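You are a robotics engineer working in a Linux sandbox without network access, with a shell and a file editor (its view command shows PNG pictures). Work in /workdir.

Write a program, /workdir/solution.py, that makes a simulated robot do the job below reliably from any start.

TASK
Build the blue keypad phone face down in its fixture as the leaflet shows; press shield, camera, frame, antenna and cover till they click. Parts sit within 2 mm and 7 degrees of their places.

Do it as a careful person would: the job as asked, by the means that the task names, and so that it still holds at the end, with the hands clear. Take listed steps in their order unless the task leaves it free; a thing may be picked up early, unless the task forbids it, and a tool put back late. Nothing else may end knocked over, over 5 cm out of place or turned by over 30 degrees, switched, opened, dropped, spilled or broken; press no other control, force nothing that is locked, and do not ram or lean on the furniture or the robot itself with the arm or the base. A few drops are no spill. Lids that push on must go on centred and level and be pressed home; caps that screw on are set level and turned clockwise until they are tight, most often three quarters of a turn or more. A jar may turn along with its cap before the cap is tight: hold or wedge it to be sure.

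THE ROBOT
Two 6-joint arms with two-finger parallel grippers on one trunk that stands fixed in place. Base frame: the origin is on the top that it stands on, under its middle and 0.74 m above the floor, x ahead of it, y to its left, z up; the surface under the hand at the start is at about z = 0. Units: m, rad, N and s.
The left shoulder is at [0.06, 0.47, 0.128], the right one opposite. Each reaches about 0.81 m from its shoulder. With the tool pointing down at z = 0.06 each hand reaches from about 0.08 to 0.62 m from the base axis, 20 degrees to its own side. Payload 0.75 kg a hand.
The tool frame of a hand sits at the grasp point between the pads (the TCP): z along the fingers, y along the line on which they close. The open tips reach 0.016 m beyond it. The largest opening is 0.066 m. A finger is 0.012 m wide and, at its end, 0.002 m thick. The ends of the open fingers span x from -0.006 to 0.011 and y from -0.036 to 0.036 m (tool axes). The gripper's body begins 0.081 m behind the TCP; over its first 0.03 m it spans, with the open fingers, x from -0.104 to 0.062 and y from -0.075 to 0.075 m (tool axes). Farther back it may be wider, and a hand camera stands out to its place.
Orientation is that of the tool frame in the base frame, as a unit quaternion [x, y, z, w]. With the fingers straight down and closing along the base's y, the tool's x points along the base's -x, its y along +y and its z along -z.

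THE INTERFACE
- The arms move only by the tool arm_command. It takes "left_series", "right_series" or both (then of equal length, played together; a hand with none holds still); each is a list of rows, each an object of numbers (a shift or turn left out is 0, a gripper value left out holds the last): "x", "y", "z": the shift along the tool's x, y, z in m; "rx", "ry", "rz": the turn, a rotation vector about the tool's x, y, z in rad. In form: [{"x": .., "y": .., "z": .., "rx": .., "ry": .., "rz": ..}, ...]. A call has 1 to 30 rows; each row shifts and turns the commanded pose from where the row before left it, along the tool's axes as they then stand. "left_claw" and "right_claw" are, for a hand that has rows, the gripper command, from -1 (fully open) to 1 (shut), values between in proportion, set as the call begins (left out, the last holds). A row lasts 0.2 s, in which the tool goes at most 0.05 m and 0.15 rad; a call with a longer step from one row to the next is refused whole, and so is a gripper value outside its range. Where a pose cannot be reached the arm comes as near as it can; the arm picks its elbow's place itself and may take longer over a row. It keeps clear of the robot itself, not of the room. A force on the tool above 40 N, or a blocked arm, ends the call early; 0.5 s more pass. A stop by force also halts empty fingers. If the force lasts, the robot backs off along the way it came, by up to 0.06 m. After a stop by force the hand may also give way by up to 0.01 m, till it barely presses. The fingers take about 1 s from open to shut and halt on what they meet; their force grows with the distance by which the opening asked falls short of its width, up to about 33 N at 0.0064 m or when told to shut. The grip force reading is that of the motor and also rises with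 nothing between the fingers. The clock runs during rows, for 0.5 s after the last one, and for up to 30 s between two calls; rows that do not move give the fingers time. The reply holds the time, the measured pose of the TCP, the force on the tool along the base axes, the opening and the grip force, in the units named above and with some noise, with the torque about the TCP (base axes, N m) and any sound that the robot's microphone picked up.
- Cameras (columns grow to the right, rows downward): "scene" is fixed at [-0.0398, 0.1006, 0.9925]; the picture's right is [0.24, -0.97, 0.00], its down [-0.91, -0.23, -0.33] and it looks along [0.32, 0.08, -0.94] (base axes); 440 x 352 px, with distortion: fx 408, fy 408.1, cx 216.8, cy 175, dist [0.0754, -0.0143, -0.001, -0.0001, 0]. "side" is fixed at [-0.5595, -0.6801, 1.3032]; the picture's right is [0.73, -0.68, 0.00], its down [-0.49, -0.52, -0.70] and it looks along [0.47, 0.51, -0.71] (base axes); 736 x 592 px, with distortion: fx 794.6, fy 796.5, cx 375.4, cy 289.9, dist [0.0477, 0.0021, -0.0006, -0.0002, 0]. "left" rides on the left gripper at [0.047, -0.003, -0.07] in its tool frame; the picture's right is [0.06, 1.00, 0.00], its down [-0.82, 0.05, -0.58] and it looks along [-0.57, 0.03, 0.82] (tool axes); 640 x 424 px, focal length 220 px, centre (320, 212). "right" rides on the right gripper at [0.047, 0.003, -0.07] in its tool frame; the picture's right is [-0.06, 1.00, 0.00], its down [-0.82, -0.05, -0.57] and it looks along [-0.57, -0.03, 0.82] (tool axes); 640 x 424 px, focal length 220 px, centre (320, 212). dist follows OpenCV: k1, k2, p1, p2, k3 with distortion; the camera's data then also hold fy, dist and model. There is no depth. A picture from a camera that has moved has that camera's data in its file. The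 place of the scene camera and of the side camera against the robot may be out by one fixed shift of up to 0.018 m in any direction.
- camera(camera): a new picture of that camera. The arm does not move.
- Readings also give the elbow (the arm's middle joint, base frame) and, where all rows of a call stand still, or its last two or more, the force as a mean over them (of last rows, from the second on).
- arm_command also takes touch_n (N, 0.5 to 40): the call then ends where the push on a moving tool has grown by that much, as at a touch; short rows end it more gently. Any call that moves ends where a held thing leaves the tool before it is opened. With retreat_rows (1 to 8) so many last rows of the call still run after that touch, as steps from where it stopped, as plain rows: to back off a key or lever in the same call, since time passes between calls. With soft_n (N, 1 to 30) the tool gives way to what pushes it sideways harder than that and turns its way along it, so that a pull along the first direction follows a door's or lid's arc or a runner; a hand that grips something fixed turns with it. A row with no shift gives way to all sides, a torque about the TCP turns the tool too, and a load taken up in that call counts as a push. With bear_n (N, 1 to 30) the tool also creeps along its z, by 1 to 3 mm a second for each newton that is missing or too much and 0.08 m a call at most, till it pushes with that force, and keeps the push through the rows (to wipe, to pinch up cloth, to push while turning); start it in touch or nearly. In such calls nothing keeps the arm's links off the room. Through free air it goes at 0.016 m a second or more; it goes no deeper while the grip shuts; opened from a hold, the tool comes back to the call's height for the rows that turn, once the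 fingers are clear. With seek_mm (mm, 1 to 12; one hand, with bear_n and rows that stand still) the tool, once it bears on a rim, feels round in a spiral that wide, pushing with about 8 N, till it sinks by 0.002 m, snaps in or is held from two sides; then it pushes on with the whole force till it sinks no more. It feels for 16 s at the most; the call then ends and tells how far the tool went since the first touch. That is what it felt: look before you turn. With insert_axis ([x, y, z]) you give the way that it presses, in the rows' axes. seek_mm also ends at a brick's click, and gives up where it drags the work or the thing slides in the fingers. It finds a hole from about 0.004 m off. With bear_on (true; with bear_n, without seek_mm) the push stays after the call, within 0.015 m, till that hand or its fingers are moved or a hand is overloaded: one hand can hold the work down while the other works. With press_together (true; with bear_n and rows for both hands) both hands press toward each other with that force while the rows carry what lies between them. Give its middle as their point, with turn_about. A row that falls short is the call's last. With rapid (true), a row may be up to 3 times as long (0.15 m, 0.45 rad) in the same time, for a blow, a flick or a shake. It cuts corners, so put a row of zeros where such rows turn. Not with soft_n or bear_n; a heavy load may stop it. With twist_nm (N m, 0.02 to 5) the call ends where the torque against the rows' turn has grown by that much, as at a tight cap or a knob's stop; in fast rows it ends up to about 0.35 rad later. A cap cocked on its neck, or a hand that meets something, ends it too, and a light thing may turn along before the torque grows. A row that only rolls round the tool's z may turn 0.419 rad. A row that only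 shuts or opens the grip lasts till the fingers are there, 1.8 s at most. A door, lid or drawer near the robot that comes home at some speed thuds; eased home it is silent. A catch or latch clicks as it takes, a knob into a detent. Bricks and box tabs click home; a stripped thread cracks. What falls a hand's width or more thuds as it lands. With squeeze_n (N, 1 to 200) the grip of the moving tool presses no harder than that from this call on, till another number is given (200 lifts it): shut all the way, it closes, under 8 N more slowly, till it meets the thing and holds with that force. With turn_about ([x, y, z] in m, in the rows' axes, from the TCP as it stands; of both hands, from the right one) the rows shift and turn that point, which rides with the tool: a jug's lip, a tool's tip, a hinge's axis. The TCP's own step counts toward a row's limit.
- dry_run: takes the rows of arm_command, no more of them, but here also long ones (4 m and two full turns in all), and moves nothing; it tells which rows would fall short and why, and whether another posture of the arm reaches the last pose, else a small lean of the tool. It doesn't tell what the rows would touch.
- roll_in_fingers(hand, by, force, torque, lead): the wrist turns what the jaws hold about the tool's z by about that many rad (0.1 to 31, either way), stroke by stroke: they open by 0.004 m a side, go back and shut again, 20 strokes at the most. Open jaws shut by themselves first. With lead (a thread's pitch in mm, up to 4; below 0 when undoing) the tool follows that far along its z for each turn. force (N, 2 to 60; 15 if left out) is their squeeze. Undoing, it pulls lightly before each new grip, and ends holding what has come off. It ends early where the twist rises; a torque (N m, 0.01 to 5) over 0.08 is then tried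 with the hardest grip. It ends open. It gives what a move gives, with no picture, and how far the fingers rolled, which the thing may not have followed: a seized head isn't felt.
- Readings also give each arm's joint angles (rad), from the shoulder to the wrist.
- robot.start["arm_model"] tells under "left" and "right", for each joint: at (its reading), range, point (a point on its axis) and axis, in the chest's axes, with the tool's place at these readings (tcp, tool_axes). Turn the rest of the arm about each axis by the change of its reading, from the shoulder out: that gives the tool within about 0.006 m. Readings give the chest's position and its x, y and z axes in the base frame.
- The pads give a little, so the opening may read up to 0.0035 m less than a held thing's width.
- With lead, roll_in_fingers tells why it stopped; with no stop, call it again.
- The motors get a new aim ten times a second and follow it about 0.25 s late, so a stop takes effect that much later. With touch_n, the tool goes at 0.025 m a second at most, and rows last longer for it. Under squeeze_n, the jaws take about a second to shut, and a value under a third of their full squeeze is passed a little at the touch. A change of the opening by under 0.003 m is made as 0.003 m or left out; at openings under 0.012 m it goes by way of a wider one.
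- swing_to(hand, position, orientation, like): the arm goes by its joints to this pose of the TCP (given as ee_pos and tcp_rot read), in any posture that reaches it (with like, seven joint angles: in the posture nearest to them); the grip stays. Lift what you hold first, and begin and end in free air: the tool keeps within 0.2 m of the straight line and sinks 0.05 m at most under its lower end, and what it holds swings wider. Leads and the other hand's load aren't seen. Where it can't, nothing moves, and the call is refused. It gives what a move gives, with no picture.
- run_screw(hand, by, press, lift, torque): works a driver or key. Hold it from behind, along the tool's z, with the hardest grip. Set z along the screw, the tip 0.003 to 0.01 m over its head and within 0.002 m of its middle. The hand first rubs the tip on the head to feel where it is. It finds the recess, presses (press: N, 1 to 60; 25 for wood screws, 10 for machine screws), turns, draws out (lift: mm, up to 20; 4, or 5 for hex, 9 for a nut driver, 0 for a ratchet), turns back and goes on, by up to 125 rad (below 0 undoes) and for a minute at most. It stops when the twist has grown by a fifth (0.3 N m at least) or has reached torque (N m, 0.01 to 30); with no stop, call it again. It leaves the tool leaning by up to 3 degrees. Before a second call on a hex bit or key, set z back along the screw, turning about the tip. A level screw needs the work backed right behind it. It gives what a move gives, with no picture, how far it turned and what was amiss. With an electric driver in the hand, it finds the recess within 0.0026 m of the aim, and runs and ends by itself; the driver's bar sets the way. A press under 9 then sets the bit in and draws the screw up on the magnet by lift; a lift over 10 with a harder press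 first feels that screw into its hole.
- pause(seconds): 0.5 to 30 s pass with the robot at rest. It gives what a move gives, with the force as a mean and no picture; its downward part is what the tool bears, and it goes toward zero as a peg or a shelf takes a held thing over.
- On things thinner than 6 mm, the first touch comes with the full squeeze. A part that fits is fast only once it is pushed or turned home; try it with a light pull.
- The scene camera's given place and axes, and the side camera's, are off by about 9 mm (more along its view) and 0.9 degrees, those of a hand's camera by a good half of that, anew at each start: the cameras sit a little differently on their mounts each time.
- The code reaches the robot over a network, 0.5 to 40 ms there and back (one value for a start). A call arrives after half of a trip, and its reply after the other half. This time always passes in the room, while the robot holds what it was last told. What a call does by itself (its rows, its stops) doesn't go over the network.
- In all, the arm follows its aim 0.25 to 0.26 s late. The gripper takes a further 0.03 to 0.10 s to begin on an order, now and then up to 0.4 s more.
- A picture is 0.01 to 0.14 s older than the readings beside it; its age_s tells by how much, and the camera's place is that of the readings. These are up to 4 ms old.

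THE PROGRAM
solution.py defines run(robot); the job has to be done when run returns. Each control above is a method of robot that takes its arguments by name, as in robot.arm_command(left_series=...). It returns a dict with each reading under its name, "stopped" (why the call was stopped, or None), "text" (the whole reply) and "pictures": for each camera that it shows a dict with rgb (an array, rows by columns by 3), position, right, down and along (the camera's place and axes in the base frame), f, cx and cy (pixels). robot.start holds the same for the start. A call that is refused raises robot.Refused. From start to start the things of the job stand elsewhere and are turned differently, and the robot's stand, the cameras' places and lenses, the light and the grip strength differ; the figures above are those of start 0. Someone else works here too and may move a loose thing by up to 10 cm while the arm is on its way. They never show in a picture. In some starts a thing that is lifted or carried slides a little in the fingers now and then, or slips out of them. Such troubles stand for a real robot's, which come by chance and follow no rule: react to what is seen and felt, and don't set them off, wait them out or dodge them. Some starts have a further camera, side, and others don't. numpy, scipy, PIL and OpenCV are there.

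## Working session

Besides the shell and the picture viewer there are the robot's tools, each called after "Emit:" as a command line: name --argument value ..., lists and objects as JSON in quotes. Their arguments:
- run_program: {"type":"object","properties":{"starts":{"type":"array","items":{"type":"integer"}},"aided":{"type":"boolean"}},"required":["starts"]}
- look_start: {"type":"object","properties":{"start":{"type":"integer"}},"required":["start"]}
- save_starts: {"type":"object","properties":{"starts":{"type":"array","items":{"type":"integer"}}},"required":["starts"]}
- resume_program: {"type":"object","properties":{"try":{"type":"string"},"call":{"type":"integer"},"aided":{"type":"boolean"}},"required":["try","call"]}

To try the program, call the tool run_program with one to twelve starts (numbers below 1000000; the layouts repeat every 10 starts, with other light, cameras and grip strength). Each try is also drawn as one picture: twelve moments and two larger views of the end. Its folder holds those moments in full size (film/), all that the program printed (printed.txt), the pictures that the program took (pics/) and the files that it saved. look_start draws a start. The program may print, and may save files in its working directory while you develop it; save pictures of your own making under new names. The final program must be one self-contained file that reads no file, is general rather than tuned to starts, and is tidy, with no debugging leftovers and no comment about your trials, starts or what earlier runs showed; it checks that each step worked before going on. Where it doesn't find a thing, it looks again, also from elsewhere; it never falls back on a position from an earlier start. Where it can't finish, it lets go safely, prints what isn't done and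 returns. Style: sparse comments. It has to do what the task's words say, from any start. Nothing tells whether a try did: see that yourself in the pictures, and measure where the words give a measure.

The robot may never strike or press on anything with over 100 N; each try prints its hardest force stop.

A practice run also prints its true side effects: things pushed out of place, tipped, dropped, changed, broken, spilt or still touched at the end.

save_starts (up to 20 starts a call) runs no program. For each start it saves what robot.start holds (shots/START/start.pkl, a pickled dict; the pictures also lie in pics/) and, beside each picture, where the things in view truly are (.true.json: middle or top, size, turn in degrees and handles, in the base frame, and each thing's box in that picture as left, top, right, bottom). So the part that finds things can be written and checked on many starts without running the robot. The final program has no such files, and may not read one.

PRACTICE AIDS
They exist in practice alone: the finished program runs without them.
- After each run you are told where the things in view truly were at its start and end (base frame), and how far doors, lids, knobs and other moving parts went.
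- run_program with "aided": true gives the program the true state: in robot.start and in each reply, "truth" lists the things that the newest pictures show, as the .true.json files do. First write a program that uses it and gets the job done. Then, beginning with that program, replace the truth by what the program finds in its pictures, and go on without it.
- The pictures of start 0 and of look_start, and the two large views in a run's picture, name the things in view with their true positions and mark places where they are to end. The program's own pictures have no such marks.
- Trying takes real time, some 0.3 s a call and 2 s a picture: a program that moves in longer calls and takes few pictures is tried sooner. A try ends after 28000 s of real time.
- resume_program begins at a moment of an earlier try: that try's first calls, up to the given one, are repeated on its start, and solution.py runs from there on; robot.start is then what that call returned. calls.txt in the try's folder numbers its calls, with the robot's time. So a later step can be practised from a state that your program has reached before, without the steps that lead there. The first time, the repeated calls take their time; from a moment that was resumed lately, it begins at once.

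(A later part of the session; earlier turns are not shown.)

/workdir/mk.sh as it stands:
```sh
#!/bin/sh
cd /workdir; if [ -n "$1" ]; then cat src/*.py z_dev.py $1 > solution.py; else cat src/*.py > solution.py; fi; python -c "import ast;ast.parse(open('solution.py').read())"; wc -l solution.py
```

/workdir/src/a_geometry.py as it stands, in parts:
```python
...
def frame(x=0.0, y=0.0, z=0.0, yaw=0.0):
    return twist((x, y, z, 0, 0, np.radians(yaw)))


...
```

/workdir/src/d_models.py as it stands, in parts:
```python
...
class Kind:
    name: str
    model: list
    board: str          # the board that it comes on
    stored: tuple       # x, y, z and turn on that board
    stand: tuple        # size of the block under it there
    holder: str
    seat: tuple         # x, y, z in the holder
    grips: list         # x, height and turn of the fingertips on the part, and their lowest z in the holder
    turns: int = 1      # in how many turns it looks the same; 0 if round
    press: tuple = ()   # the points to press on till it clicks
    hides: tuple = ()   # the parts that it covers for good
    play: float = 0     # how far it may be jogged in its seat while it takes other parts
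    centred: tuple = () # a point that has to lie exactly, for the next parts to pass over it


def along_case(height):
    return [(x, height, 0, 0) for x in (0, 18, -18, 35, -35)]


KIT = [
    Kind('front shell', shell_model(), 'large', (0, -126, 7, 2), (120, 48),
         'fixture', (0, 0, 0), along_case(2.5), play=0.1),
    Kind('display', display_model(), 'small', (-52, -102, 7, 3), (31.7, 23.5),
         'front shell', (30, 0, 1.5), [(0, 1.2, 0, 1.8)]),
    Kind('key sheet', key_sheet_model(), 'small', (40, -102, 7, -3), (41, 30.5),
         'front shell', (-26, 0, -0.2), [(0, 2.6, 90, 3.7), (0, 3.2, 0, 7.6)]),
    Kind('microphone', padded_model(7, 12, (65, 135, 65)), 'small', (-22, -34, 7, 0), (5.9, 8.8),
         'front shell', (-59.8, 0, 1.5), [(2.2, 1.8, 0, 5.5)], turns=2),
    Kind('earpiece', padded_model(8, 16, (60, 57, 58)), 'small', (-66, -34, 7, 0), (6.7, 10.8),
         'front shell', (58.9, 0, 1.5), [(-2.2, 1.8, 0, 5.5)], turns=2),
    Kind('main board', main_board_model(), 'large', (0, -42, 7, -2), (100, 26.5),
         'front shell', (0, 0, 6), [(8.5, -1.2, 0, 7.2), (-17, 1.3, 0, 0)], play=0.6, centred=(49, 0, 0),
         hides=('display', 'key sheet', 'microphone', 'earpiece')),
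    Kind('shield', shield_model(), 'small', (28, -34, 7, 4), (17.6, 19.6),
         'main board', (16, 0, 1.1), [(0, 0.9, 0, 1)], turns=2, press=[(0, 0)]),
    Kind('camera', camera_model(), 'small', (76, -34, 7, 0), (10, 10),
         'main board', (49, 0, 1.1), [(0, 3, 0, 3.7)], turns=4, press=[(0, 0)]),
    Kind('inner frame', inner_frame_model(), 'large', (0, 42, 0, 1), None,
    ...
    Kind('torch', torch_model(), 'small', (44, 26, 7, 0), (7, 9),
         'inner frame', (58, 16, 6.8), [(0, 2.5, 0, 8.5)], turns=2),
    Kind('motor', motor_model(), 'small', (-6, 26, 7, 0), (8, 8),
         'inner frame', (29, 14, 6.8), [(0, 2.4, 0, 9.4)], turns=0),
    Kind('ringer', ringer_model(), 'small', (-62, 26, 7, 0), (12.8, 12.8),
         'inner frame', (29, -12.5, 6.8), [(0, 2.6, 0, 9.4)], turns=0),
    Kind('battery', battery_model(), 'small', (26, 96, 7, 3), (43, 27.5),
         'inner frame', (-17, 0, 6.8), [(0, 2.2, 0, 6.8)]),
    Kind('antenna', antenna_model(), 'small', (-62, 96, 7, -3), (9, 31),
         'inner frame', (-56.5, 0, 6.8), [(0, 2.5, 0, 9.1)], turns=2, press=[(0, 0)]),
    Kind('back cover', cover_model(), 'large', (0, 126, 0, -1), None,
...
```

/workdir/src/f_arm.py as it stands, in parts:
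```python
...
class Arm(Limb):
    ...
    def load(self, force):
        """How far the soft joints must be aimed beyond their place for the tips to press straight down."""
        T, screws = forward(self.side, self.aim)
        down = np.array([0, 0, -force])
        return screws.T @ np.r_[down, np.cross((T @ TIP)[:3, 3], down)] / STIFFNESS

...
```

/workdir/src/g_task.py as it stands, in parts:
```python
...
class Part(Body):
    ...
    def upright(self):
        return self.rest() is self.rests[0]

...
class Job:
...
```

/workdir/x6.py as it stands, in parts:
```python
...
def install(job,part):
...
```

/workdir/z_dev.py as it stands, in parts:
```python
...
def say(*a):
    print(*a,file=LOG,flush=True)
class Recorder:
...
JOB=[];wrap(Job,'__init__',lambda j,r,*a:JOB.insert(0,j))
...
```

```bash
cd /workdir && sed -n 1,290p src/g_task.py
```

```text
# ---------------------------------------------------------------- the job

GOOD = 0.42                                             # share of edges that match when a thing is there
NARROW, WIDE = (5, 3.5, 2.5), (12, 8, 5, 3.5, 2.5)      # how far edges are sought in each round of a fit, pixels
STAGE = frame(*KIT[1].stored)                           # the display's stand, where the right hand passes parts on
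TUMBLES = [tilted(*angles) for angles in ((0, 0), (180, 0), (90, 0), (0, 90), (-90, 0), (0, -90))]
PROUD = 0.8                                             # how high a part stands before it has clicked
SEATED, CENTRED = 2.0, 0.7                              # how far a seated part's corners and centred point may seem off


def viewpoint(point, yaw, distance, pitch=0.0, roll=0.0):
    """The fingertips' pose from which the hand camera has the point in plain view."""
    in_view = frame(47 - 0.2 * distance, 0, 0.98 * distance - 70)
    return frame(*point, yaw) @ tilted(pitch, roll) @ DOWN @ inv(in_view) @ TIP


def overlap(points, width, opening):
    """How deep fingers that close from the opening to the width reach into points given in the tips' frame."""
    x, y, z = points[np.abs(points[:, 1]) > width / 2 - 0.5].T
    return (z - np.maximum(np.maximum((np.abs(x) - 7) / 0.3, (np.abs(y) - opening / 2 - 2) / 0.42), 0)).max()


def similar(A, B):
    return norm((A - B)[:3, 3]) < 12 and norm((A - B)[:3, 2]) < 0.1 and abs(A[:3, 1] @ B[:3, 1]) > 0.9


class Part(Body):
    def __init__(self, world, kind, board):
        super().__init__(world, board, frame(*kind.stored), (0.3, 0.3, 0.1, 0.1, 0.1, 0.5), Shape(kind.model))
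        self.kind, self.width, self.placed, self.failed = kind, 0.0, False, []
        self.half, self.middle = np.r_[self.shape.half, self.shape.top / 2], frame(z=self.shape.top / 2)
        self.rests = [frame(z=np.abs(turn[2, :3]) @ self.half) @ turn @ inv(self.middle) for turn in TUMBLES]
        self.cloud = moved(self.middle, np.mgrid[-2:3, -2:3, -2:3].reshape(3, -1).T * self.half / 2.2)
        self.chunky = self.half[2] > self.half[:2].min() / 4

    def loosen_by(self, *sigma, axes=np.eye(4)):
        self.loosen(sigma, np.diag([1, 1, 1, 1, 1, self.kind.turns > 0]) @ adjoint(axes))

    def rest(self):
        """The part's pose over a point on the ground if it lay flat on the side that is now lowest."""
        return min(self.rests, key=lambda rest: lean(self.pose() @ inv(rest)))

    def upright(self):
        return self.rest() is self.rests[0]

    def lying(self):
        ground = self.pose() @ inv(self.rest())
        return self.pose() if lean(ground) > 4 else frame(*ground[:3, 3], heading(ground)) @ self.rest()

    def heights(self, pose):
        return moved(pose, self.shape.corners)[:, 2]

    def width_at(self, tips):
        x, y, z = moved(inv(tips), self.shape.surface if self.upright() else self.shape.corners).T
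        return np.ptp(y[(np.abs(x) < 5) & (z > 0.5) if self.upright() else z > -1])

    def certainty(self, pictures):
        """How surely the pictures just fitted show the part; colours count for more where there are few edges."""
        edges, alike = self.seen / len(pictures), np.mean([likeness(picture, self) for picture in pictures])
        return self.match * edges / (edges + 6) * ((edges + 400 * alike) / (edges + 400)) ** 2

    def lies_at(self, pose):
        off, point = inv(pose) @ self.pose(), self.kind.centred
        corners = np.c_[rect(0, 0, *2 * self.shape.half), np.full(4, self.shape.top / 2)]
        if point and np.abs(moved(off, point) - point)[:2].max() > CENTRED:
            return False
        return norm(moved(off, corners) - corners, axis=1).max() < SEATED


@dataclass
class Grasp:
    arm: Arm
    pose: np.ndarray    # of the fingertips on the part
    width: float
    opening: float
    holder: Body        # where the part can go in this grasp
    seat: np.ndarray
    floor: float        # the tips' lowest z in the holder


class Job:
    def __init__(self, robot):
        self.world = world = World()
        self.left, self.right = Arm(robot, world, 'left'), Arm(robot, world, 'right')
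        self.left.other, self.right.other = self.right, self.left
        lying = (50, 50, 1.5, 0.15, 0.15, 30)
        self.fixture = Body(world, None, frame(z=7.5), lying, Shape(fixture_model()))
        self.boards = {name: Body(world, None, frame(z=6), lying, Shape(stands_model(name))) for name in BOARDS}
        self.parts = {kind.name: Part(world, kind, self.boards[kind.board]) for kind in KIT}
        self.solids = [self.fixture, *self.boards.values(), *self.parts.values()]
        self.found, self.covered = {self.left.tool, self.right.tool}, set()

    def seat_of(self, part):
        """The holder, and the pose in it at which the part comes to rest when let go."""
        kind = part.kind
        return self.parts.get(kind.holder, self.fixture), raised(frame(*kind.seat), PROUD * bool(kind.press))

    def home(self, part):
        holder, seat = self.seat_of(part)
        return holder.pose() @ seat

    # ------------------------------------------------------------ looking

    def located(self, body):
        return body in self.found or body.parent is not None and self.located(body.parent)

    def in_view(self, picture):
        return [body for body in self.solids if body not in self.covered and self.located(body)
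                and picture.shows(body) and norm(picture.seen_pose(body)[:3, 3]) < 240 + 4 * body.shape.radius]

    def update(self, picture, reaches=NARROW):
        picture.arm.assume(picture.reading)
        bodies = self.in_view(picture)
        for part in self.parts.values():
            part.match, part.seen = 0.0, 0
        if bodies:
            fit(picture, bodies, reaches)

    def agree(self, pictures, part, reaches=NARROW):
        """Fits the pictures; notes on the part how well it matches in all of them."""
        matched = seen = 0
        for picture in pictures:
            self.update(picture, reaches)
            matched, seen = matched + part.match * part.seen, seen + part.seen
        part.match, part.seen = matched / (seen + 2), seen
        return part.match

    def refit(self, pictures, part, slip):
        """Fits the pictures with the part free to have shifted by about slip."""
        part.loosen_by(*slip)
        self.agree(pictures, part, WIDE[:-1])
        return self.agree(pictures, part, WIDE[-1:])

    def views(self, point, distance, angles, turn=0):
        """Pictures of a point, one for each pitch and roll from which a hand can look at it."""
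        point = np.array([np.clip(point[0], 150, 455), *point[1:]])
        arms, pictures = (self.left, self.right) if point[1] > -30 else (self.right, self.left), []
        for pitch, roll in angles:
            tilts = sorted(product(range(-36, 40, 9), repeat=2), key=lambda t: np.hypot(t[0] - pitch, t[1] - roll))
            options = ((arm, viewpoint(point, turn - 70 * arm.side, distance, *tilt))
                       for tilt, arm in product(tilts[:40], arms))
            arm, pose = next((option for option in options if option[0].reaches(option[1])), (None, None))
            if arm:
                with suppress(Trouble):
                    arm.travel(pose)
                    if arm.opening < 55:
                        arm.grip(66)
                    pictures.append(arm.picture())
        return pictures

    def side_views(self, part, angles=((0, -18), (0, 18))):
        return self.views(moved(part.pose(), (0, 0, part.half[2])), 118 + 0.7 * part.shape.radius, angles)

    def discover(self, picture, body, middle):
        """Searches the table round a point for the fixture or a stocked board."""
        shape = next((Shape(stocked_model(name)) for name in BOARDS if self.boards[name] is body), body.shape)
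        group = [solid for solid in self.solids if body in (solid, solid.parent)]
        level, arm = body.state[2, 3], picture.arm
        arm.assume(picture.reading)
        errors = (0,) if arm.camera.doubt(None)[2] < 4 else (-14, 0, 14)
        options = [option for error in errors
                   for option in candidates(picture, frame(*middle, level + error), shape, 190, 180, 2)]
        options.sort(key=lambda option: -option[0])

        def trial(_, pose):
            body.put(None, raised(pose, level - pose[2, 3]), body.sigma)
            self.world.measure(body.against(arm.camera)[:3], (0, 0, pose[2, 3] - level), (2, 2, 7))
            self.world.measure(body.against(arm.camera)[5:], [0], [0.04])
            fit(picture, group, (10, 7, 5, 3.5, 2.5))
            return sum(member.match * member.seen for member in group) / (sum(member.seen for member in group) + 25)

        before = self.world.snapshot()
        if self.world.best(trial, options[:3]) > GOOD:
            self.found.add(body)
        else:
            self.world.restore(before)
        return body in self.found

    def survey(self, arm, body, spots, yaw):
        for spot in spots:
            arm.travel(viewpoint((*spot, 0), yaw, 290), 150)
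            if self.discover(arm.picture(), body, spot):
                return
        raise Trouble('the fixture or a parts board was not found')

    def calibrate(self, arm, target, yaw):
        """Views from several sides tell the errors of the arm's readings and of its camera's place."""
        pictures, doubts = [], self.world.P.copy()
        views = [(0, 210, 0, 0, 66), (45, 170, 12, 0, 66), (25, 140, -20, 18, 45),
                 (-45, 150, -15, -5, 25), (-25, 135, 18, -18, 66)]
        for turn, distance, pitch, roll, opening in views:
            pose = viewpoint(target, yaw + turn, distance, pitch, roll)
            if arm.reaches(pose):
                arm.grip(opening)
                arm.travel(pose)
                picture = arm.picture()
                self.update(picture, (20, 13, 8, 5, 3.5, 2.5) if len(pictures) < 3 else (10, 7, 4, 2.5))
                pictures.append(picture)
        self.world.P = doubts
        for picture in pictures:
            self.update(picture)
        for picture in pictures:
            fit(picture, [arm.tool], (10, 6, 4, 2.5), finger_edges)
        return pictures

    def begin(self):
        left, right, fixture, small = self.left, self.right, self.fixture, self.boards['small']
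        right.park(200)
        self.survey(left, fixture, [(310, 170), (310, 60), (310, 290), (430, 170), (220, 170)], -90)
        pictures = self.calibrate(left, fixture.pose()[:3, 3], -90)
        top, bottom = (sum(picture.redness(fixture, (x, 0, 0)) for picture in pictures) for x in (81, -81))
        if top < bottom:                                # the red arrow marks the phone's top
            fixture.turn(180)
        self.survey(left, self.boards['large'], [(350, 390), (350, 290), (350, 460)], -90)
        self.survey(right, small, [(280, -70), (280, -170), (200, 0), (380, -70)], 90)
        self.calibrate(right, small.pose()[:3, 3] - (20, 20, 0), 75)

    # ------------------------------------------------------------ finding a part that was moved or has fallen

    def relief(self, part):
        """A function that gives the height of what lies at given points, the part left out."""
        points = [moved(body.pose(), body.shape.surface) for body in self.solids if body is not part]
        points += [moved(self.boards[name].pose(), np.mgrid[-w:w, -h:h, :1].reshape(3, -1).T / 2)
                   for name, (w, h) in BOARDS.items()]
        points, heights = np.vstack(points), np.zeros((2600, 2600), np.float32)
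        cells = lambda points: tuple(np.clip(np.int32(2 * points[:, :2] + 1300.5), 0, 2599).T)
        np.maximum.at(heights, cells(points), np.float32(points[:, 2]))
        heights = cv2.morphologyEx(heights, cv2.MORPH_CLOSE, square(3))
        return lambda points: heights[cells(points)]

    def suppose(self, part, pose, pictures, relief):
        """Fits the pictures with the part lying near the pose, and level unless the ground is uneven there."""
        uneven = np.ptp(relief(moved(pose, part.cloud))) > 0.8
        self.covered.discard(part)
        part.put(None, pose, np.zeros(6))
        part.loosen_by(3, 3, *((4, 9, 9) if uneven else (1.5, 0.7, 0.7)), 8, axes=inv(part.rest()))
        return self.agree(pictures, part, (8, 5, 4, 2.5))

    def sightings(self, part, picture, middle, span, relief):
        """Poses in which the part may lie, to account for edges that no known thing explains; each with its score."""
        self.covered.add(part)
        self.update(picture)
        picture.explained = cv2.dilate(picture.matched, square(4))
        turns, eye = part.kind.turns, picture.arm.camera.pose()[:3, 3]
        rests = [(part.rests[0], turns and 180 / turns, 6)]
        if part.chunky:
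            rests += [(part.rests[1], turns and 180 / turns, 2), (part.rests[2], 90, 3)]
            rests += [(part.rests[3], 90, 2)] * bool(turns == 2 and part.half[2] > part.half[1] / 5)
        before, results = self.world.snapshot(), []
        for rest, turn, count in rests:
            for _, pose in candidates(picture, frame(*middle, 8), part.shape, span, turn, count, rest):
                ray = (pose @ part.middle)[:3, 3] - eye
                for level in np.arange(30, -0.5, -0.5):
                    lowered = frame(*ray * (level - 8) / ray[2]) @ pose
                    if np.percentile(relief(moved(lowered, part.cloud)), 70) > level - 0.3:
                        break
                self.suppose(part, lowered, [picture], relief)
                if part.pose()[0, 3] < 540:
                    results.append((part.certainty([picture]) * (1 if part.upright() else 0.8), part.pose()))
                self.world.restore(before)
        self.covered.add(part)
        return results

    def inspect(self, part, pose, relief):
        """Looks closely from three sides at a place; notes how the part lies there, and tells how sure that is."""
        middle = (pose @ part.middle)[:3, 3]
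        pictures = self.views(middle, 118 + 0.7 * part.shape.radius, ((18, 0), (0, -27), (0, 27)))
        seen = [sighting for picture in pictures for sighting in self.sightings(part, picture, middle[:2], 20, relief)]
        poses = [pose] + [pose for _, pose in sorted(seen, key=lambda sighting: -sighting[0])[:6]]

        def trial(pose, flip=np.eye(4)):
            self.suppose(part, pose @ part.middle @ flip @ inv(part.middle), pictures, relief)
            return (self.agree(pictures, part, NARROW[1:]) - 0.4) * part.seen * part.certainty(pictures)

        if len(pictures) < 2:
            return 0
        self.world.best(trial, zip(poses))
        self.world.best(trial, product([part.pose()], TUMBLES[:1 + part.chunky]))
        return (self.agree(pictures, part) > 0.5) * part.certainty(pictures)

    def seek(self, part):
        """Looks round the part's last known place, then ever farther off, and inspects the likeliest sightings."""
        last, relief = part.pose()[:2, 3], self.relief(part)
        part.attach(None)
        self.found.add(part)
        self.covered.add(part)
        spots = sorted(product(range(150, 460, 100), range(-260, 500, 125)), key=lambda spot: norm(spot - last))
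        seen, tried = [], []
        for n, spot in enumerate([last, last] + spots):
```

```bash
cd /workdir && sed -n 290,560p src/g_task.py
```

```text
        for n, spot in enumerate([last, last] + spots):
            for picture in self.views((*spot, 7), 165 + part.shape.radius, [(0, 0)], (0, 65, -30)[n % 3]):
                seen += self.sightings(part, picture, spot, 150, relief)
            worth, enough = max(0.35 - 0.04 * n, 0.12), max(0.38 - 0.02 * n, 0.15)
            for score, pose in sorted(seen, key=lambda sighting: -sighting[0]):
                if score > worth and all(norm(pose[:2, 3] - place) > 15 or sure > enough for place, sure in tried):
                    tried.append((pose[:2, 3], self.inspect(part, pose, relief)))
                    if tried[-1][1] > enough:
                        return
                    self.covered.add(part)
        raise Trouble(f'the {part.kind.name} was not found')

    # ------------------------------------------------------------ handling

    def surroundings(self, part):
        """Points on whatever lies round the part and under it."""
        reach = part.shape.half.min() + 40
        points = np.mgrid[-reach:reach:0.7, -reach:reach:0.7].reshape(2, -1).T + part.pose()[:2, 3]
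        return np.c_[points, np.maximum(self.relief(part)(points), min(3, part.heights(part.pose()).min()))]

    def grasps(self, part):
        """Ways to take the part to its seat, or to the stage to be taken anew, each with a cost."""
        kind, lying, stage = part.kind, part.lying(), self.boards['small']
        grips, arms = kind.grips, [self.left]
        if kind.board == 'small':
            grips = grips + [(0, grips[0][1], turn, None) for turn in ((90,) if kind.turns else (90, 45, -45))]
            arms += [self.right] * bool(norm((stage.pose() @ STAGE - lying)[:2, 3]) > 25)
        for (rank, pitch), arm, (x, height, yaw, floor) in product(enumerate((0, 7, -12, 14, -24, 21)), arms, grips):
            direct, rise = arm is self.left and floor is not None, 4 * abs(np.sin(np.radians(pitch)))
            holder, seat = self.seat_of(part) if direct else (stage, STAGE)
            level, ends = frame(x * direct, 0, height, yaw), (lying, holder.pose() @ seat)
            pose = min((level @ frame(z=rise, yaw=flip) @ tilted(pitch) for flip in (0, 180)),
                       key=lambda pose: max(abs(arm.joints_for(end @ pose)[5]) for end in ends))
            cost = rank + 0.5 * (arm is self.right) + 3 * (floor is None) + abs(x - grips[0][0]) / 22
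            yield cost, Grasp(arm, pose, part.width_at(level), 0, holder, seat, floor + rise if direct else 0)

    def clearing(self, part, arm):
        """A flat, free place near the part where the arm works at ease."""
        relief, patch = self.relief(part), np.mgrid[-36:37:3, -36:37:3].reshape(2, -1).T
        spots = [frame(*spot, relief(patch + spot).max()) for spot in product(range(200, 420, 10), range(-220, 400, 10))
                 if np.ptp(relief(patch + spot)) < 1]
        return min(spots, key=lambda spot: norm((spot - part.pose())[:2, 3]) + 3 * abs(norm(arm.outward(spot)) - 400))

    def rightings(self, part):
        """Ways to take a part that has tumbled and to let it go in a clearing, turned toward upright."""
        rest, board, quarters = part.rest(), self.boards['small'], (0, 90, 180, 270)
        height = max(np.abs(rest[2, :3]) @ part.half - 2.5, 1)
        spots = {arm: inv(board.pose()) @ self.clearing(part, arm) for arm in (self.left, self.right)}
        for arm, yaw, x, pitch, bearing in product(spots, quarters, (0, -4, 4), (-33, 35, -18, 18, 0), quarters):
            level, slant = inv(rest) @ frame(0, 0, height, yaw) @ frame(x), 4.5 * np.sin(np.radians(pitch))
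            pose = level @ frame(slant, 0, abs(slant)) @ tilted(pitch)
            end = max((0, 44, -36), key=lambda end: (tilted(end) @ inv(pose))[2, 2] - abs(end) / 1000)
            seat = frame(yaw=bearing - 55 * arm.side) @ tilted(end) @ inv(pose)
            seat = spots[arm] @ frame(*-(seat @ part.middle)[:2, 3], -part.heights(seat).min()) @ seat
            strain = sum(norm(arm.joints_for(place @ pose)[3:] - (0, 1.3, 0))
                         for place in (part.lying(), board.pose() @ seat))
            cost = -6 * seat[2, 2] + (yaw % 180 > 0) + abs(x) / 4 + abs(pitch) / 50 + strain / 4
            yield cost, Grasp(arm, pose, part.width_at(level), 0, board, seat, spots[arm][2, 3] + 0.5 + abs(end) / 12)

    def choose(self, part):
        """The cheapest grasp in reach with room for the fingers; those like one that has failed cost more."""
        lying, around, options = part.lying(), self.surroundings(part), []
        for cost, grasp in self.grasps(part) if part.upright() else self.rightings(part):
            tips, up = lying @ grasp.pose, grasp.pose[:3, 2]
            cost += 0.6 * sum(similar(tips, old) for old in part.failed) ** 2
            for spare in (10, 5) if grasp.width < 61 else ():
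                opening = min(grasp.width + spare, 66)
                depth = max(overlap(moved(inv(tips), around), grasp.width, opening), 0)
                lift = min(depth, 2, part.heights(inv(grasp.pose)).max() - 1.2) if part.upright() else -0.4
                fitted = replace(grasp, pose=frame(*lift * up) @ grasp.pose, opening=opening)
                options.append((cost + 2 / spare + 4 * max(depth - 0.3, 0), fitted))
        for margin, (_, grasp) in product((15, 6), sorted(options, key=lambda option: option[0])):
            ends = [lying] + [grasp.holder.pose() @ grasp.seat] * (not part.upright())
            if all(grasp.arm.reaches(end @ grasp.pose, margin) for end in ends):
                return grasp
        raise Trouble(f'the {part.kind.name} is out of reach')

    def watch(self, arm):
        """Sees whether the held part has sunk or shifted between the pads; it has if that matches clearly better."""
        part, pictures = arm.held, [arm.picture()]

        def trial(sunk, along, up, tilt, margin, reaches):
            part.state = inv(arm.tool.pose()) @ raised(part.pose(), -sunk)
            part.loosen_by(along, 0.05, up, 0.1, tilt, 0.1, axes=inv(part.state) @ TIP)
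            return self.agree(pictures, part, reaches) - margin * (0.03 + 1 / np.sqrt(part.seen + 1))

        self.world.best(trial, [(0, 0.1, 0.1, 0.2, 0, NARROW), (2.8, 0.25, 1, 2, 0.25, NARROW),
                                (0, 1.5, 1.5, 2.5, 1, WIDE)])

    def pick(self, part, grasp):
        arm, least = grasp.arm, 0.4 / 2 ** len(part.failed)
        over = lambda height: raised(part.lying() @ grasp.pose, height)
        clear = part.heights(part.lying()).max() - over(0)[2, 3] + 3

        def look():
            if self.agree([arm.picture()], part) < 1.5 * least:
                raise Mishap(f'the {part.kind.name} is no longer under the fingers')

        arm.grip(grasp.opening)
        arm.travel(over(max(clear + 20, 42 - over(0)[2, 3])))
        part.loosen_by(0.7, 0.7, 0.05, 0.1, 0.1, 1, axes=inv(part.rest()))
        pictures = [arm.picture()]
        self.agree(pictures, part, WIDE)
        if part.certainty(pictures) < least:
            raise Mishap(f'the {part.kind.name} is not where it was')
        if not arm.approach(lambda: over(0), clear + 2, look, (grasp.opening - grasp.width) / 10 + 0.4, 0.45):
            arm.aim = arm.joints_for(arm.tips())
            arm.push(2)
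        arm.grip(0)
        part.width = arm.opening + 0.7
        if abs(part.width - grasp.width) > 2:
            arm.grip(min(max(part.width, grasp.width) + 4, 66))
            arm.go(raised(arm.tips(), 22), step=6)
            raise Mishap(f'the fingers did not close on the {part.kind.name}')
        arm.assume(arm.reading)
        part.loosen_by(0.7, 2, 0.25, 0.7, 0.4, 5, axes=grasp.pose)
        part.attach(arm.tool)
        H = adjoint(inv(grasp.pose)) @ part.against(arm.tool)
        self.world.measure(H[[1, 5]], untwist(inv(grasp.pose) @ inv(part.state) @ TIP)[[1, 5]], [0.25, 0.01])
        arm.held = part
        self.agree([arm.picture()], part)
        arm.go(raised(arm.tips(), 20), step=8)

    def place(self, grasp):
        """Lowers the held part onto its seat, or till the tips are at their floor, and lets it go."""
        arm, part, holder, seat = grasp.arm, grasp.arm.held, grasp.holder, grasp.seat
        tolerance = 1.5 if holder is self.boards['small'] else 0.75
        over = lambda height: raised(holder.pose() @ seat, height) @ inv(part.state) @ TIP
        goal = lambda: over(max(grasp.floor - (seat @ inv(part.state) @ TIP)[2, 3], 0))
        arm.travel(over(20), 42)
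        self.watch(arm)
        arm.approach(goal, 5, lambda: self.watch(arm), tolerance, 0.3 + tolerance)
        arm.held = None
        arm.grip(part.width + 2.6)
        part.put(holder, seat, np.zeros(6))
        part.loosen_by(*(tolerance * np.array([0.5, 0.5, 0.2, 0.3, 0.3, 1.5])))
        arm.go(raised(arm.tips(), 22), step=6)

    def seated(self, part, margin):
        """Looks from two sides; the part sits in its seat unless a pose well off it matches better by the margin."""
        pictures = self.side_views(part)
        part.put(*self.seat_of(part), np.zeros(6))
        before = self.world.snapshot()
        loose = self.refit(pictures, part, (2, 2, 1.5, *np.full(3, 1 + 60 / part.shape.radius)))
        astray, shifted = not part.lies_at(self.home(part)), self.world.snapshot()
        self.world.restore(before)
        part.loosen_by(0.3, 0.3, 0.2, 0.3, 0.3, 1)
        if loose > self.agree(pictures, part) + margin and astray:
            self.world.restore(shifted)
            self.agree(pictures, part, WIDE[-1:])
        if part.match < GOOD or part.certainty(pictures) < 0.12:
            raise Mishap(f'the {part.kind.name} is not in its seat')
        return part.lies_at(self.home(part))

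    def touch(self, part, x, y):
        """Sets the shut fingertips down on the part; gives their pose on it."""
        arm, points = self.left, part.shape.surface
        spot = frame(x, y, points[(np.abs(points[:, :2] - (x, y)) < (5, 2)).all(1), 2].max())
        over = lambda height: frame(*(part.pose() @ spot)[:3, 3] + (0, 0, height), heading(part.pose()))
        arm.grip(0)
        arm.travel(over(16))
        arm.approach(lambda: over(0), 5, lambda: self.update(arm.picture()), 1.2, 2)
        return over(0)

    def nudge(self, part):
        """Drags a part that rides on its guides to its seat, aiming beyond it as the soft arm stays behind."""
        arm, home = self.left, self.home(part)
        tips = self.touch(part, 0, 0)
        way = (home - part.pose())[:2, 3]
        goal = frame(*tips[:2, 3] + way * (1 + 3 / max(norm(way), 0.6)), tips[2, 3] - 1, heading(home))
        arm.push(6)
        arm.go(goal, step=1, force=6)
        arm.go(raised(goal, 4), raised(goal, 22), step=8)
        part.put(*self.seat_of(part), np.zeros(6))
        part.loosen_by(1, 1, 0.5, 1, 1, 2)

    def press(self, part):
        """Presses ever harder with the shut fingers till the part clicks."""
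        arm = self.left
        for point in (part.kind.press * 2)[:3]:
            tips = self.touch(part, *point)
            for force in (8, 14, 20, 26, 32):
                if self.clicked() or not arm.push(force) or arm.tips()[2, 3] < tips[2, 3] - 4:
                    break
            arm.go(tips, raised(tips, 22), step=8)
            if self.clicked():
                return True
        return False

    def clicked(self):
        return self.left.clicks > 0

    def carry(self, part):
        """Takes the part a step toward its seat, once the loose parts that it is to cover are seen to be in theirs."""
        for other in map(self.parts.get, part.kind.hides):
            beside = np.abs(inv(part.pose()) @ other.pose())[:2, 3] > part.half[:2] + other.shape.radius
            if beside.any() and not other.kind.press:
                self.covered.discard(other)
                self.install(other)
        grasp, tumbled = self.choose(part), not part.upright()
        part.failed.append(part.lying() @ grasp.pose)
        self.pick(part, grasp)
        part.failed.pop()
        self.left.clicks = 0
        self.place(grasp)
        if tumbled:
            self.seek(part)

    def install(self, part):
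        part.placed, self.left.clicks, nudges = False, 0, 0
        for _ in range(14):
            off = six(inv(self.home(part)) @ part.pose())
            if part.kind.holder in self.parts:
                holder = self.parts[part.kind.holder]
                holder.loosen_by(*holder.kind.play * np.array([1, 1, 0, 0, 0, 0.7]))
            try:
                if part.kind.press and self.clicked():
                    part.put(self.seat_of(part)[0], frame(*part.kind.seat), np.zeros(6))
                    part.loosen_by(0.3, 0.3, 0.3, 0.2, 0.2, 0.3)
                    part.placed = True
                elif part.lies_at(self.home(part)):
                    if self.seated(part, -0.05 if nudges < 2 else 0.06):
                        part.placed = not part.kind.press
                        if part.kind.press and not self.press(part):
                            self.carry(part)
                elif norm(off[:2]) < 5 and norm(off[3:]) < 35 and nudges < 3 and not part.kind.centred:
                    nudges += 1
                    self.nudge(part)
                else:
                    nudges = 0
                    self.carry(part)
            except Mishap as mishap:
                print(f'{mishap}: looking for it')
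                self.left.held = self.right.held = None
                self.seek(part)
            if part.placed:
                return self.covered.update(map(self.parts.get, part.kind.hides))
        raise Trouble(f'the {part.kind.name} could not be seated')

    def build(self):
        for part in self.parts.values():
            self.install(part)

    def withdraw(self):
        """Sets down what a hand still holds, and takes both hands clear."""
        for arm in (self.left, self.right):
            if arm.held:
                height, arm.held = arm.held.pose()[2, 3], None
                arm.send([dict(z=0.002)] * max(int(height / 2), 1), touch_n=6)
                arm.grip(66)
            arm.park()
            arm.grip(66)


def run(robot):
    job = Job(robot)
    try:
        job.begin()
        job.build()
    except Exception as trouble:
        print(f'Stopped: {trouble}.')
    try:
        job.withdraw()
    except (Trouble, robot.Refused) as trouble:
        print(f'The hands could not be taken clear: {trouble}.')
    missing = [name for name, part in job.parts.items() if not part.placed]
    print('Not fitted: ' + ', '.join(missing) + '.' if missing else 'The phone is built.')
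```

```bash
cd /workdir && ls shots | head -30 && ls shots/0 shots/0/pics 2>/dev/null | head -30; cat x8.py; cat x7.py | head -60
```

```text
0
1
10
11
12
13
14
15
16
17
18
19
2
3
4
5
6
7
8
9
shots/0:
pics
start.pkl

shots/0/pics:
000_left.json
000_left.png
000_left.true.json
000_right.json
000_right.png
000_right.true.json
000_scene.json
000_scene.png
000_scene.true.json
000_side.json
000_side.png
000_side.true.json
import re
def run(robot):
    job=Job(robot);job.left.park();a=job.left
    def margin(tips):
        if not all(((LOWEST<q)&(q<HIGHEST)).all() for q in map(a.joints_for,(tips,raised(tips,25)))): return ' lim'
        if overhang(a.joints_for(tips))>0 or abs(moved(tips,(0,0,145))[1])+100>SIDE: return ' wal'
        u=a.outward(tips);u=u/norm(u)
        out,near=(forward(1,a.joints_for(frame(*u*s)@tips)+SAG)[0] for s in (55,-30))
        t=robot.dry_run(left_series=[row(a.command,out),row(out,near)])['text']
        m=re.findall(r'row (\d)\D+?([\d.]+) m',t)
        if 'fall short' not in t: return ' >27'
        if not getattr(a,'shown',0): a.shown=1;print([l for l in t.splitlines() if 'short' in l])
        if not m or m[0][0]=='1': return '   ?'
        return '%4.0f'%(30-1000*float(m[0][1]))
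    for x0,y0,yaw in((220,439,-106),(214,450,-88)):
        P=frame(x0,y0,13,yaw);print('shell',x0,y0,yaw)
        for flip,roll in product((0,180),(0,5)):
            for x in(0,35,50):
                r=min((roll,-roll),key=lambda r:-norm(a.outward(P@frame(x,0,2.5,flip)@tilted(0,r)@frame(z=100))))
                print('flip',flip,'roll',r,'x',x,' '.join(margin(P@frame(x,0,2.5,flip)@tilted(p,r)) for p in(-24,-12,0,14,21,30)))
def run(robot):
    job=Job(robot);job.left.park();job.right.park()
    job.fixture.state=frame(310,170,7.5,-90)
    L,S=job.boards['large'],job.boards['small']
    def probe(names):
        out=[]
        for n in names:
            p=job.parts[n]
            try:
                g=job.choose(p);v=six(g.pose);T=p.lying()@g.pose
                s='%s%.0f/%.0f'%(g.arm.name[0],v[0],lean(g.pose))+('' if g.arm.reaches(T) else '?')
                if not g.arm.reaches(g.holder.pose()@g.seat@g.pose,6): s+='END!'
            except Trouble: s='NONE!'
            out.append(s)
        return ' '.join(out)
    S.state=frame(300,-80,6,-90)
    for x,y,yaw in product((325,340,360),(345,400,450),(-68,-90,-108)):
        L.state=frame(x,y,6,yaw);print('L',x,y,yaw,probe([k.name for k in KIT if k.board=='large']))
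    L.state=frame(350,390,6,-90)
    for x,y,yaw in product((205,280,355),(-25,-115),(-55,-90,-122)):
        S.state=frame(x,y,6,yaw);print('S',x,y,yaw,probe([k.name for k in KIT if k.board=='small']))
```

```bash
cd /workdir && python - <<'E'
import json,numpy as np,glob
for s in range(10):
    d={}
    for f in glob.glob(f'shots/{s}/pics/*.true.json'):
        j=json.load(open(f))
        items=j if isinstance(j,list) else j.get('things',j)
        if s==0 and not d: print(str(items)[:700])
        for t in (items if isinstance(items,list) else items.values()):
            d[t.get('name')]=t
    out=[]
    for n,t in d.items():
        if n and any(k in n for k in('shell','board','cover','tray','fixture')) and 'main' not in n:
            p=np.array(t.get('middle',t.get('top')))*1000
            out.append(f"{n[:12]} ({p[0]:.0f},{p[1]:.0f}) y{t.get('turn',t.get('turn_deg'))} r{np.hypot(p[0]-60,p[1]-470):.0f}")
    print(s,' | '.join(sorted(out)))
E
```

```text
[{'name': 'front shell', 'centre': [0.216, 0.339, 0.018], 'size': [0.134, 0.056, 0.01], 'yaw': -75.0, 'tilt': 0, 'foot_top_z': [0.013, 0.023], 'box': [284, 267, 344, 305]}, {'name': 'green main board', 'centre': [0.298, 0.358, 0.015], 'size': [0.126, 0.044, 0.004], 'yaw': -79.0, 'tilt': 0, 'foot_top_z': [0.013, 0.017], 'box': [309, 249, 363, 282]}, {'name': 'display module', 'centre': [0.109, 0.008, 0.015], 'size': [0.044, 0.036, 0.004], 'yaw': -88.0, 'tilt': 0, 'foot_top_z': [0.013, 0.017], 'box': [366, 387, 393, 411]}, {'name': 'key sheet', 'centre': [0.108, -0.084, 0.016], 'size': [0.055, 0.045, 0.005], 'yaw': -94.0, 'tilt': 0, 'foot_top_z': [0.013, 0.018], 'box': [394, 412, 429, 443]}, {Traceback (most recent call last):
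  File "<stdin>", line 13, in <module>
TypeError: unsupported operand type(s) for *: 'NoneType' and 'int'
```

```bash
cd /workdir && python - <<'E'
import json,numpy as np,glob
for s in range(20):
    d={}
    for f in glob.glob(f'shots/{s}/pics/*.true.json'):
        j=json.load(open(f))
        for t in (j if isinstance(j,list) else j['things']): d[t['name']]=t
    if s==0: print(list(d))
    out=[]
    for n,t in d.items():
        if any(k in n for k in('shell','board','tray','fixture')) and 'main' not in n and 'centre' in t:
            p=np.array(t['centre'])*1000
            out.append(f"{n[:12]} ({p[0]:.0f},{p[1]:.0f}) y{t['yaw']:.0f} r{np.hypot(p[0]-60,p[1]-470):.0f} b{np.degrees(np.arctan2(p[1]-470,p[0]-60)):.0f}")
    print(s,' | '.join(sorted(out)))
E
```

```text
['front shell', 'green main board', 'display module', 'key sheet', 'earpiece', 'microphone', 'ringer speaker', 'vibration motor', 'torch lamp', 'white battery', 'shield can', 'camera module', 'inner frame', 'antenna block', 'back cover', 'parts board']
0 front shell (216,339) y-75 r204 b-40 | parts board (211,-45) y-91 r537 b-74
1 front shell (211,334) y-67 r203 b-42 | parts board (340,-69) y-60 r607 b-63
2 front shell (231,444) y-89 r173 b-9 | parts board (270,-94) y-77 r602 b-70
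3 front shell (220,403) y-103 r173 b-23 | parts board (300,-45) y-116 r568 b-65
4 front shell (231,371) y-83 r198 b-30 | parts board (333,-99) y-85 r631 b-64
5 front shell (222,368) y-97 r191 b-32 | parts board (345,-34) y-93 r579 b-61
6 front shell (219,400) y-98 r174 b-24 | parts board (245,-58) y-111 r559 b-71
7 front shell (220,421) y-89 r167 b-17 | parts board (278,-104) y-93 r614 b-69
8 front shell (225,344) y-81 r208 b-37 | parts board (297,-102) y-101 r619 b-67
9 front shell (229,430) y-96 r174 b-13 | parts board (337,-62) y-72 r600 b-62
10 front shell (216,339) y-75 r204 b-40 | parts board (211,-45) y-91 r537 b-74
11 front shell (211,334) y-67 r203 b-42 | parts board (340,-69) y-60 r607 b-63
12 front shell (231,444) y-89 r173 b-9 | parts board (270,-94) y-77 r602 b-70
13 front shell (220,403) y-103 r173 b-23 | parts board (300,-45) y-116 r568 b-65
14 front shell (231,371) y-83 r198 b-30 | parts board (333,-99) y-85 r631 b-64
15 front shell (222,368) y-97 r191 b-32
16 front shell (219,400) y-98 r174 b-24
17 front shell (220,421) y-89 r167 b-17
18 front shell (225,344) y-81 r208 b-37 | parts board (297,-102) y-101 r619 b-67
19 front shell (229,430) y-96 r174 b-13 | parts board (337,-62) y-72 r600 b-62
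```

```bash
cd /workdir && cp -r src /tmp/src_034 && python - <<'E'
import re
p='src/d_models.py';s=open(p).read()
s=s.replace("grips: list         # x, height and turn of the fingertips on the part, and their lowest z in the holder","grips: list         # x, y, z and turn of the fingertips on the part, and their lowest z in the holder")
s=s.replace("return [(x, height, 0, 0) for x in (0, 18, -18, 35, -35)]","return [(x, 0, height, 0, 0) for x in (0, 18, -18, 35, -35)]")
s=s.replace("along_case(2.5), play=0.1","along_case(2.5) + [(0, y, 3, 0, 0) for y in (27.2, -27.2)], play=0.1")
for old,new in [("[(0, 1.2, 0, 1.8)]","[(0, 0, 1.2, 0, 1.8)]"),("[(0, 2.6, 90, 3.7), (0, 3.2, 0, 7.6)]","[(0, 0, 2.6, 90, 3.7), (0, 0, 3.2, 0, 7.6)]"),
 ("[(2.2, 1.8, 0, 5.5)]","[(2.2, 0, 1.8, 0, 5.5)]"),("[(-2.2, 1.8, 0, 5.5)]","[(-2.2, 0, 1.8, 0, 5.5)]"),
 ("[(8.5, -1.2, 0, 7.2), (-17, 1.3, 0, 0)]","[(8.5, 0, -1.2, 0, 7.2), (-17, 0, 1.3, 0, 0)]"),("[(0, 0.9, 0, 1)]","[(0, 0, 0.9, 0, 1)]"),
 ("[(0, 3, 0, 3.7)]","[(0, 0, 3, 0, 3.7)]"),("[(0, 2.5, 0, 8.5)]","[(0, 0, 2.5, 0, 8.5)]"),("[(0, 2.4, 0, 9.4)]","[(0, 0, 2.4, 0, 9.4)]"),
 ("[(0, 2.6, 0, 9.4)]","[(0, 0, 2.6, 0, 9.4)]"),("[(0, 2.2, 0, 6.8)]","[(0, 0, 2.2, 0, 6.8)]"),("[(0, 2.5, 0, 9.1)]","[(0, 0, 2.5, 0, 9.1)]")]:
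    assert s.count(old)==1,old
    s=s.replace(old,new)
open(p,'w').write(s)
p='src/g_task.py';s=open(p).read()
for old,new in [("grips = grips + [(0, grips[0][1], turn, None) for turn in","grips = grips + [(0, 0, grips[0][2], turn, None) for turn in"),
 ("        for (rank, pitch), arm, (x, height, yaw, floor) in product(enumerate((0, 7, -12, 14, -24, 21)), arms, grips):",
  "        for (rank, pitch), arm, (x, y, z, yaw, floor) in product(enumerate((0, 7, -12, 14, -24, 21)), arms, grips):"),
 ("frame(x * direct, 0, height, yaw), (lying","frame(x * direct, y, z, yaw), (lying"),
 ("+ abs(x - grips[0][0]) / 22\n","+ abs(x - grips[0][0]) / 22 + abs(y) / 4\n"),
 ("        return np.ptp(y[(np.abs(x) < 5) & (z > 0.5) if self.upright() else z > -1])","        return np.ptp(y[(np.abs(x) < 5) & (np.abs(y) < 33) & (z > 0.5) if self.upright() else z > -1])")]:
    assert s.count(old)==1,old
    s=s.replace(old,new)
open(p,'w').write(s)
E
awk 'length>120{print FILENAME": "FNR}' src/*.py; cat x1.py; cat z_dev.py | head -120; grep -n "grips" src/*.py z_dev.py x*.py
```

```text
plain_run=run
def run(robot):
    plain_run(Recorder(robot));say('END',JOB[0].left.robot.n,'cpu %.0f'%time.process_time())


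# ======== dev only
import pickle, os, time
np.set_printoptions(precision=2, suppress=True, linewidth=200)
TN={'front shell':'front shell','display':'display module','key sheet':'key sheet','microphone':'microphone','earpiece':'earpiece','main board':'green main board','shield':'shield can','camera':'camera module','inner frame':'inner frame','torch':'torch lamp','motor':'vibration motor','ringer':'ringer speaker','battery':'white battery','antenna':'antenna block','back cover':'back cover'}
LOG=open('dev.txt','w') if not os.environ.get('NOLOG') else None
POSES=open('poses.pkl','wb')
def say(*a):
    print(*a,file=LOG,flush=True)
class Recorder:
    def __init__(s,robot,replay=()):
        s.robot=robot;s.Refused=robot.Refused;s.f=open('calls.pkl','wb');s.n=0;s.t=0;s.replay=iter(replay);s.truth={}
        first=next(s.replay,None);s.start=first if first else robot.start;pickle.dump(s.start,s.f)
    def __getattr__(s,name):
        def call(**k):
            old=next(s.replay,None)
            if old: assert old[0]==name,(s.n,old[0],name);r=old[2]
            else: r=getattr(s.robot,name)(**k)
            s.n+=1;s.t=r.get('time',s.t);s.last=r
            small=dict(r)
            if 'pictures' in r: small['pictures']={c:dict(p,rgb=cv2.imencode('.png',p['rgb'])[1]) for c,p in r['pictures'].items()}
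            pickle.dump((name,k,small),s.f);s.f.flush()
            for t in r.get('truth') or []: s.truth[t['name']]=t
            extra=[l for l in r['text'].splitlines() if not l.startswith(('left_','right_','time','chest','picture','left joints','right joints','stops so far'))] if name!='camera' else []
            if r.get('stopped') or extra: say('  !',s.n,r.get('stopped'),extra)
            return r
        return call
def recorded(path,upto):
    with open(path,'rb') as f:
        yield pickle.load(f)
        for i in range(upto):
            try: n,k,r=pickle.load(f)
            except EOFError: return
            if 'pictures' in r: r['pictures']={c:dict(p,rgb=cv2.imdecode(p['rgb'],1)) for c,p in r['pictures'].items()}
            yield n,k,r
def sketch(pic,bodies,s=2):
    im=cv2.resize(np.uint8(255*(pic.rgb/255)**.7),None,fx=s,fy=s,interpolation=cv2.INTER_CUBIC)
    big=Picture.__new__(Picture);big.__dict__=dict(pic.__dict__);big.f=pic.f*s;big.centre=(pic.centre+.5)*s-.5;big.size=pic.size*s;big.teal=np.zeros(big.size[::-1],bool)
    hid=pic.fingers(s)
    if bodies:
        col,own,c,_=render(big,bodies,1)
        e=(np.abs(col[1:,1:]-col[:-1,1:]).sum(2)+np.abs(col[1:,1:]-col[1:,:-1]).sum(2))>12
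        v,u=np.nonzero(e);v=v+c[1];u=u+c[0];k=(hid[v,u]==0)&((u+v)%3==0);im[v[k],u[k]]=(255,0,255)
    v,u=np.nonzero(hid-cv2.erode(hid,np.ones((3,3),np.uint8)));k=(u+v)%5==0;im[v[k],u[k]]=(0,255,255)
    return im
def wrap(cls,name,after=None,before=None):
    old=getattr(cls,name)
    def new(self,*a,**k):
        if before: before(self,*a,**k)
        r=old(self,*a,**k)
        if after: after(self,r,*a,**k)
        return r
    setattr(cls,name,new)
def label(job,b): return b.kind.name[:6] if hasattr(b,'kind') else 'fixt' if b is job.fixture else 'stands'
def note(job,pic,final=True):
    R=job.left.robot;pic.arm.assume(pic.reading);bs=job.in_view(pic);os.makedirs('ov',exist_ok=True)
    cv2.imwrite('ov/%04d.jpg'%pic.n,sketch(pic,bs)[:,:,::-1],[cv2.IMWRITE_JPEG_QUALITY,85])
    pickle.dump((pic.n,pic.arm.name,pic.arm.camera.pose(),pic.arm.tool.pose(),pic.opening,{**{n:p.pose() for n,p in job.parts.items()},'fixture':job.fixture.pose(),**{n:p.pose() for n,p in job.boards.items()}},[b.kind.name if hasattr(b,'kind') else 'fixture' if b is job.fixture else 'small' if b is job.boards['small'] else 'large' for b in bs]),POSES);POSES.flush()
    if not final: return
    say('  look',pic.n,pic.arm.name[0],' '.join('%s %.2f/%d'%(label(job,b),b.match,b.seen) for b in bs if b.seen>5))
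    p=getattr(job,'now',None)
    if p is not None:
        t=R.truth.get(TN[p.kind.name]);P=p.pose()
        say('      tips->part',six(inv(pic.arm.tips())@P),'seat->part',six(inv(job.seat_of(p)[0].pose()@job.seat_of(p)[1])@P),'open %.1f'%pic.opening,'F',pic.arm.force,
            *(('true',np.r_[t['centre'][:2],t['foot_top_z'][0]]*1000-P[:3,3],t['yaw'],t['tilt']) if t else ()))
Job.quiet=0
def hush(name,after):
    old=getattr(Job,name)
    def new(job,*a,**k):
        job.quiet+=1
        try: r=old(job,*a,**k)
        finally: job.quiet-=1
        if not job.quiet: after(job,r,*a)
        return r
    setattr(Job,name,new)
def notes(job,r,pics,*a):
    for p in pics: note(job,p,p is pics[-1])
hush('update',lambda j,r,pic,*a:note(j,pic));hush('agree',notes);hush('refit',notes)
hush('watch',lambda j,r,arm:note(j,arm.lastpic))
wrap(Part,'certainty',lambda p,r,pics:(setattr(p,'sure',r),JOB[0].quiet or say('  certainty %.2f'%r)))
wrap(Job,'choose',lambda j,g,p:say('  choose',g.arm.name,six(g.pose),g.width,g.opening,g.floor))
def truth_of(job,p):
    t=job.left.robot.truth.get(TN[p.kind.name]);return (np.round(np.r_[t['centre'][:2],t['foot_top_z'][0]]*1000),t['yaw'],t['tilt']) if t else None
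hush('sightings',lambda j,r,p,pic,*a:(note(j,pic,False),say('  sightings',pic.n,' '.join('%.2f(%.0f %.0f %.0f %.0f/%.0f)'%(s,*T[:3,3],heading(T),lean(T)) for s,T in sorted(r,key=lambda x:-x[0])[:4]),'true',truth_of(j,p))))
hush('suppose',lambda *a:0)
wrap(Job,'inspect',lambda j,r,p,*a:say('# inspect','%.2f'%r,'%.2f/%d c%.2f'%(p.match,p.seen,getattr(p,'sure',0)),np.round(p.pose()[:3,3],1),'%.0f lean %.0f'%(heading(p.pose()),lean(p.pose())),'true',*(truth_of(j,p) or ())))
wrap(Job,'seated',lambda j,r,p,m:r or say('# not seated',np.round(six(inv(j.home(p))@p.pose()),1)))
wrap(Mishap,'__init__',lambda m,r,*a:say('#',*a))
wrap(Arm,'picture',lambda a,r:(setattr(r,'n',a.robot.n),setattr(a,'lastpic',r)))
def after_settle(arm,r,goal,*a,**k): say('  settle',arm.robot.n,r,arm.tries,six(inv(goal())@arm.tips()),'F',arm.force,'sag',arm.sag*1000)
def after_go(arm,r,*goals,**k): say('  go',arm.robot.n,'t=%.0f'%arm.robot.t,r,goals[-1][:3,3],six(inv(goals[-1])@arm.tips()))
def after_cal(job,r,arm,*a,**k): say('calibrated',arm.name,arm.linkage.state*1000,six(arm.camera.state),six(arm.wrist.state),six(arm.base.state),'doubt',arm.camera.doubt(arm.tool),'fingers',arm.tool.match)
def after_disc(job,r,pic,body,*a): say('discover',job.left.robot.n,r,six(body.pose()));note(job,pic)
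def step(name):
    def f(job,*a,**k):
        if hasattr(a[0],'kind'): job.now=a[0]
        say(name.upper(),job.left.robot.n,'t=%.0f'%job.left.robot.t,[x.name if isinstance(x,Arm) else x.arm.name for x in a if isinstance(x,(Arm,Grasp))]+[job.now.kind.name])
    return f
wrap(Job,'calibrate',after_cal);wrap(Job,'discover',after_disc)
wrap(Arm,'push',lambda a,r,f:say('  push',a.robot.n,f,r,'F',a.force,'tips',a.tips()[:3,3]))
wrap(Arm,'approach',after_settle,lambda a,*x,**k:setattr(a,'tries',0));wrap(Arm,'learn',lambda a,r,g:setattr(a,'tries',getattr(a,'tries',0)+(g==.65)));wrap(Arm,'go',after_go)
def after_grip(a,r,o): say('  grip',a.robot.n,o,'->%.1f'%a.opening,a.robot.last[a.name+'_gripper_force'])
def before_grip(a,o):
    p=getattr(JOB[0],'now',None)
    if p is not None and o and p.parent is a.tool: say('  release',six(inv(JOB[0].seat_of(p)[0].pose()@JOB[0].seat_of(p)[1])@a.tips()@inv(inv(p.state)@TIP)),'F',a.force)
wrap(Arm,'grip',after_grip,before_grip)
JOB=[];wrap(Job,'__init__',lambda j,r,*a:JOB.insert(0,j))
for _n in('pick','place','seated','press','seek','nudge','install'):
    if hasattr(Job,_n): wrap(Job,_n,before=step(_n))
src/d_models.py:146:    grips: list         # x, y, z and turn of the fingertips on the part, and their lowest z in the holder
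src/g_task.py:313:        grips, arms = kind.grips, [self.left]
src/g_task.py:315:            grips = grips + [(0, 0, grips[0][2], turn, None) for turn in ((90,) if kind.turns else (90, 45, -45))]
src/g_task.py:317:        for (rank, pitch), arm, (x, y, z, yaw, floor) in product(enumerate((0, 7, -12, 14, -24, 21)), arms, grips):
src/g_task.py:323:            cost = rank + 0.5 * (arm is self.right) + 3 * (floor is None) + abs(x - grips[0][0]) / 22 + abs(y) / 4
x6.py:35:            TUMBLE[k.name]=1;k.holder='fixture';k.seat=(*SPOT[k.name],0);k.press=();k.grips=[g[:3]+(0.5,) for g in k.grips]
```

```bash
cd /workdir && sed -i 's/k.grips=\[g\[:3\]+(0.5,)/k.grips=[g[:4]+(0.5,)/' x6.py && cat > x9.py <<'E'
plain_run=run
KIT[0].grips=KIT[0].grips[5:]
def _build(self):
    self.install(self.parts['front shell'])
Job.build=_build
def run(robot):
    plain_run(Recorder(robot));say('END',JOB[0].left.robot.n,'cpu %.0f'%time.process_time())
E
./mk.sh x9.py
```

```text
1655 solution.py
```

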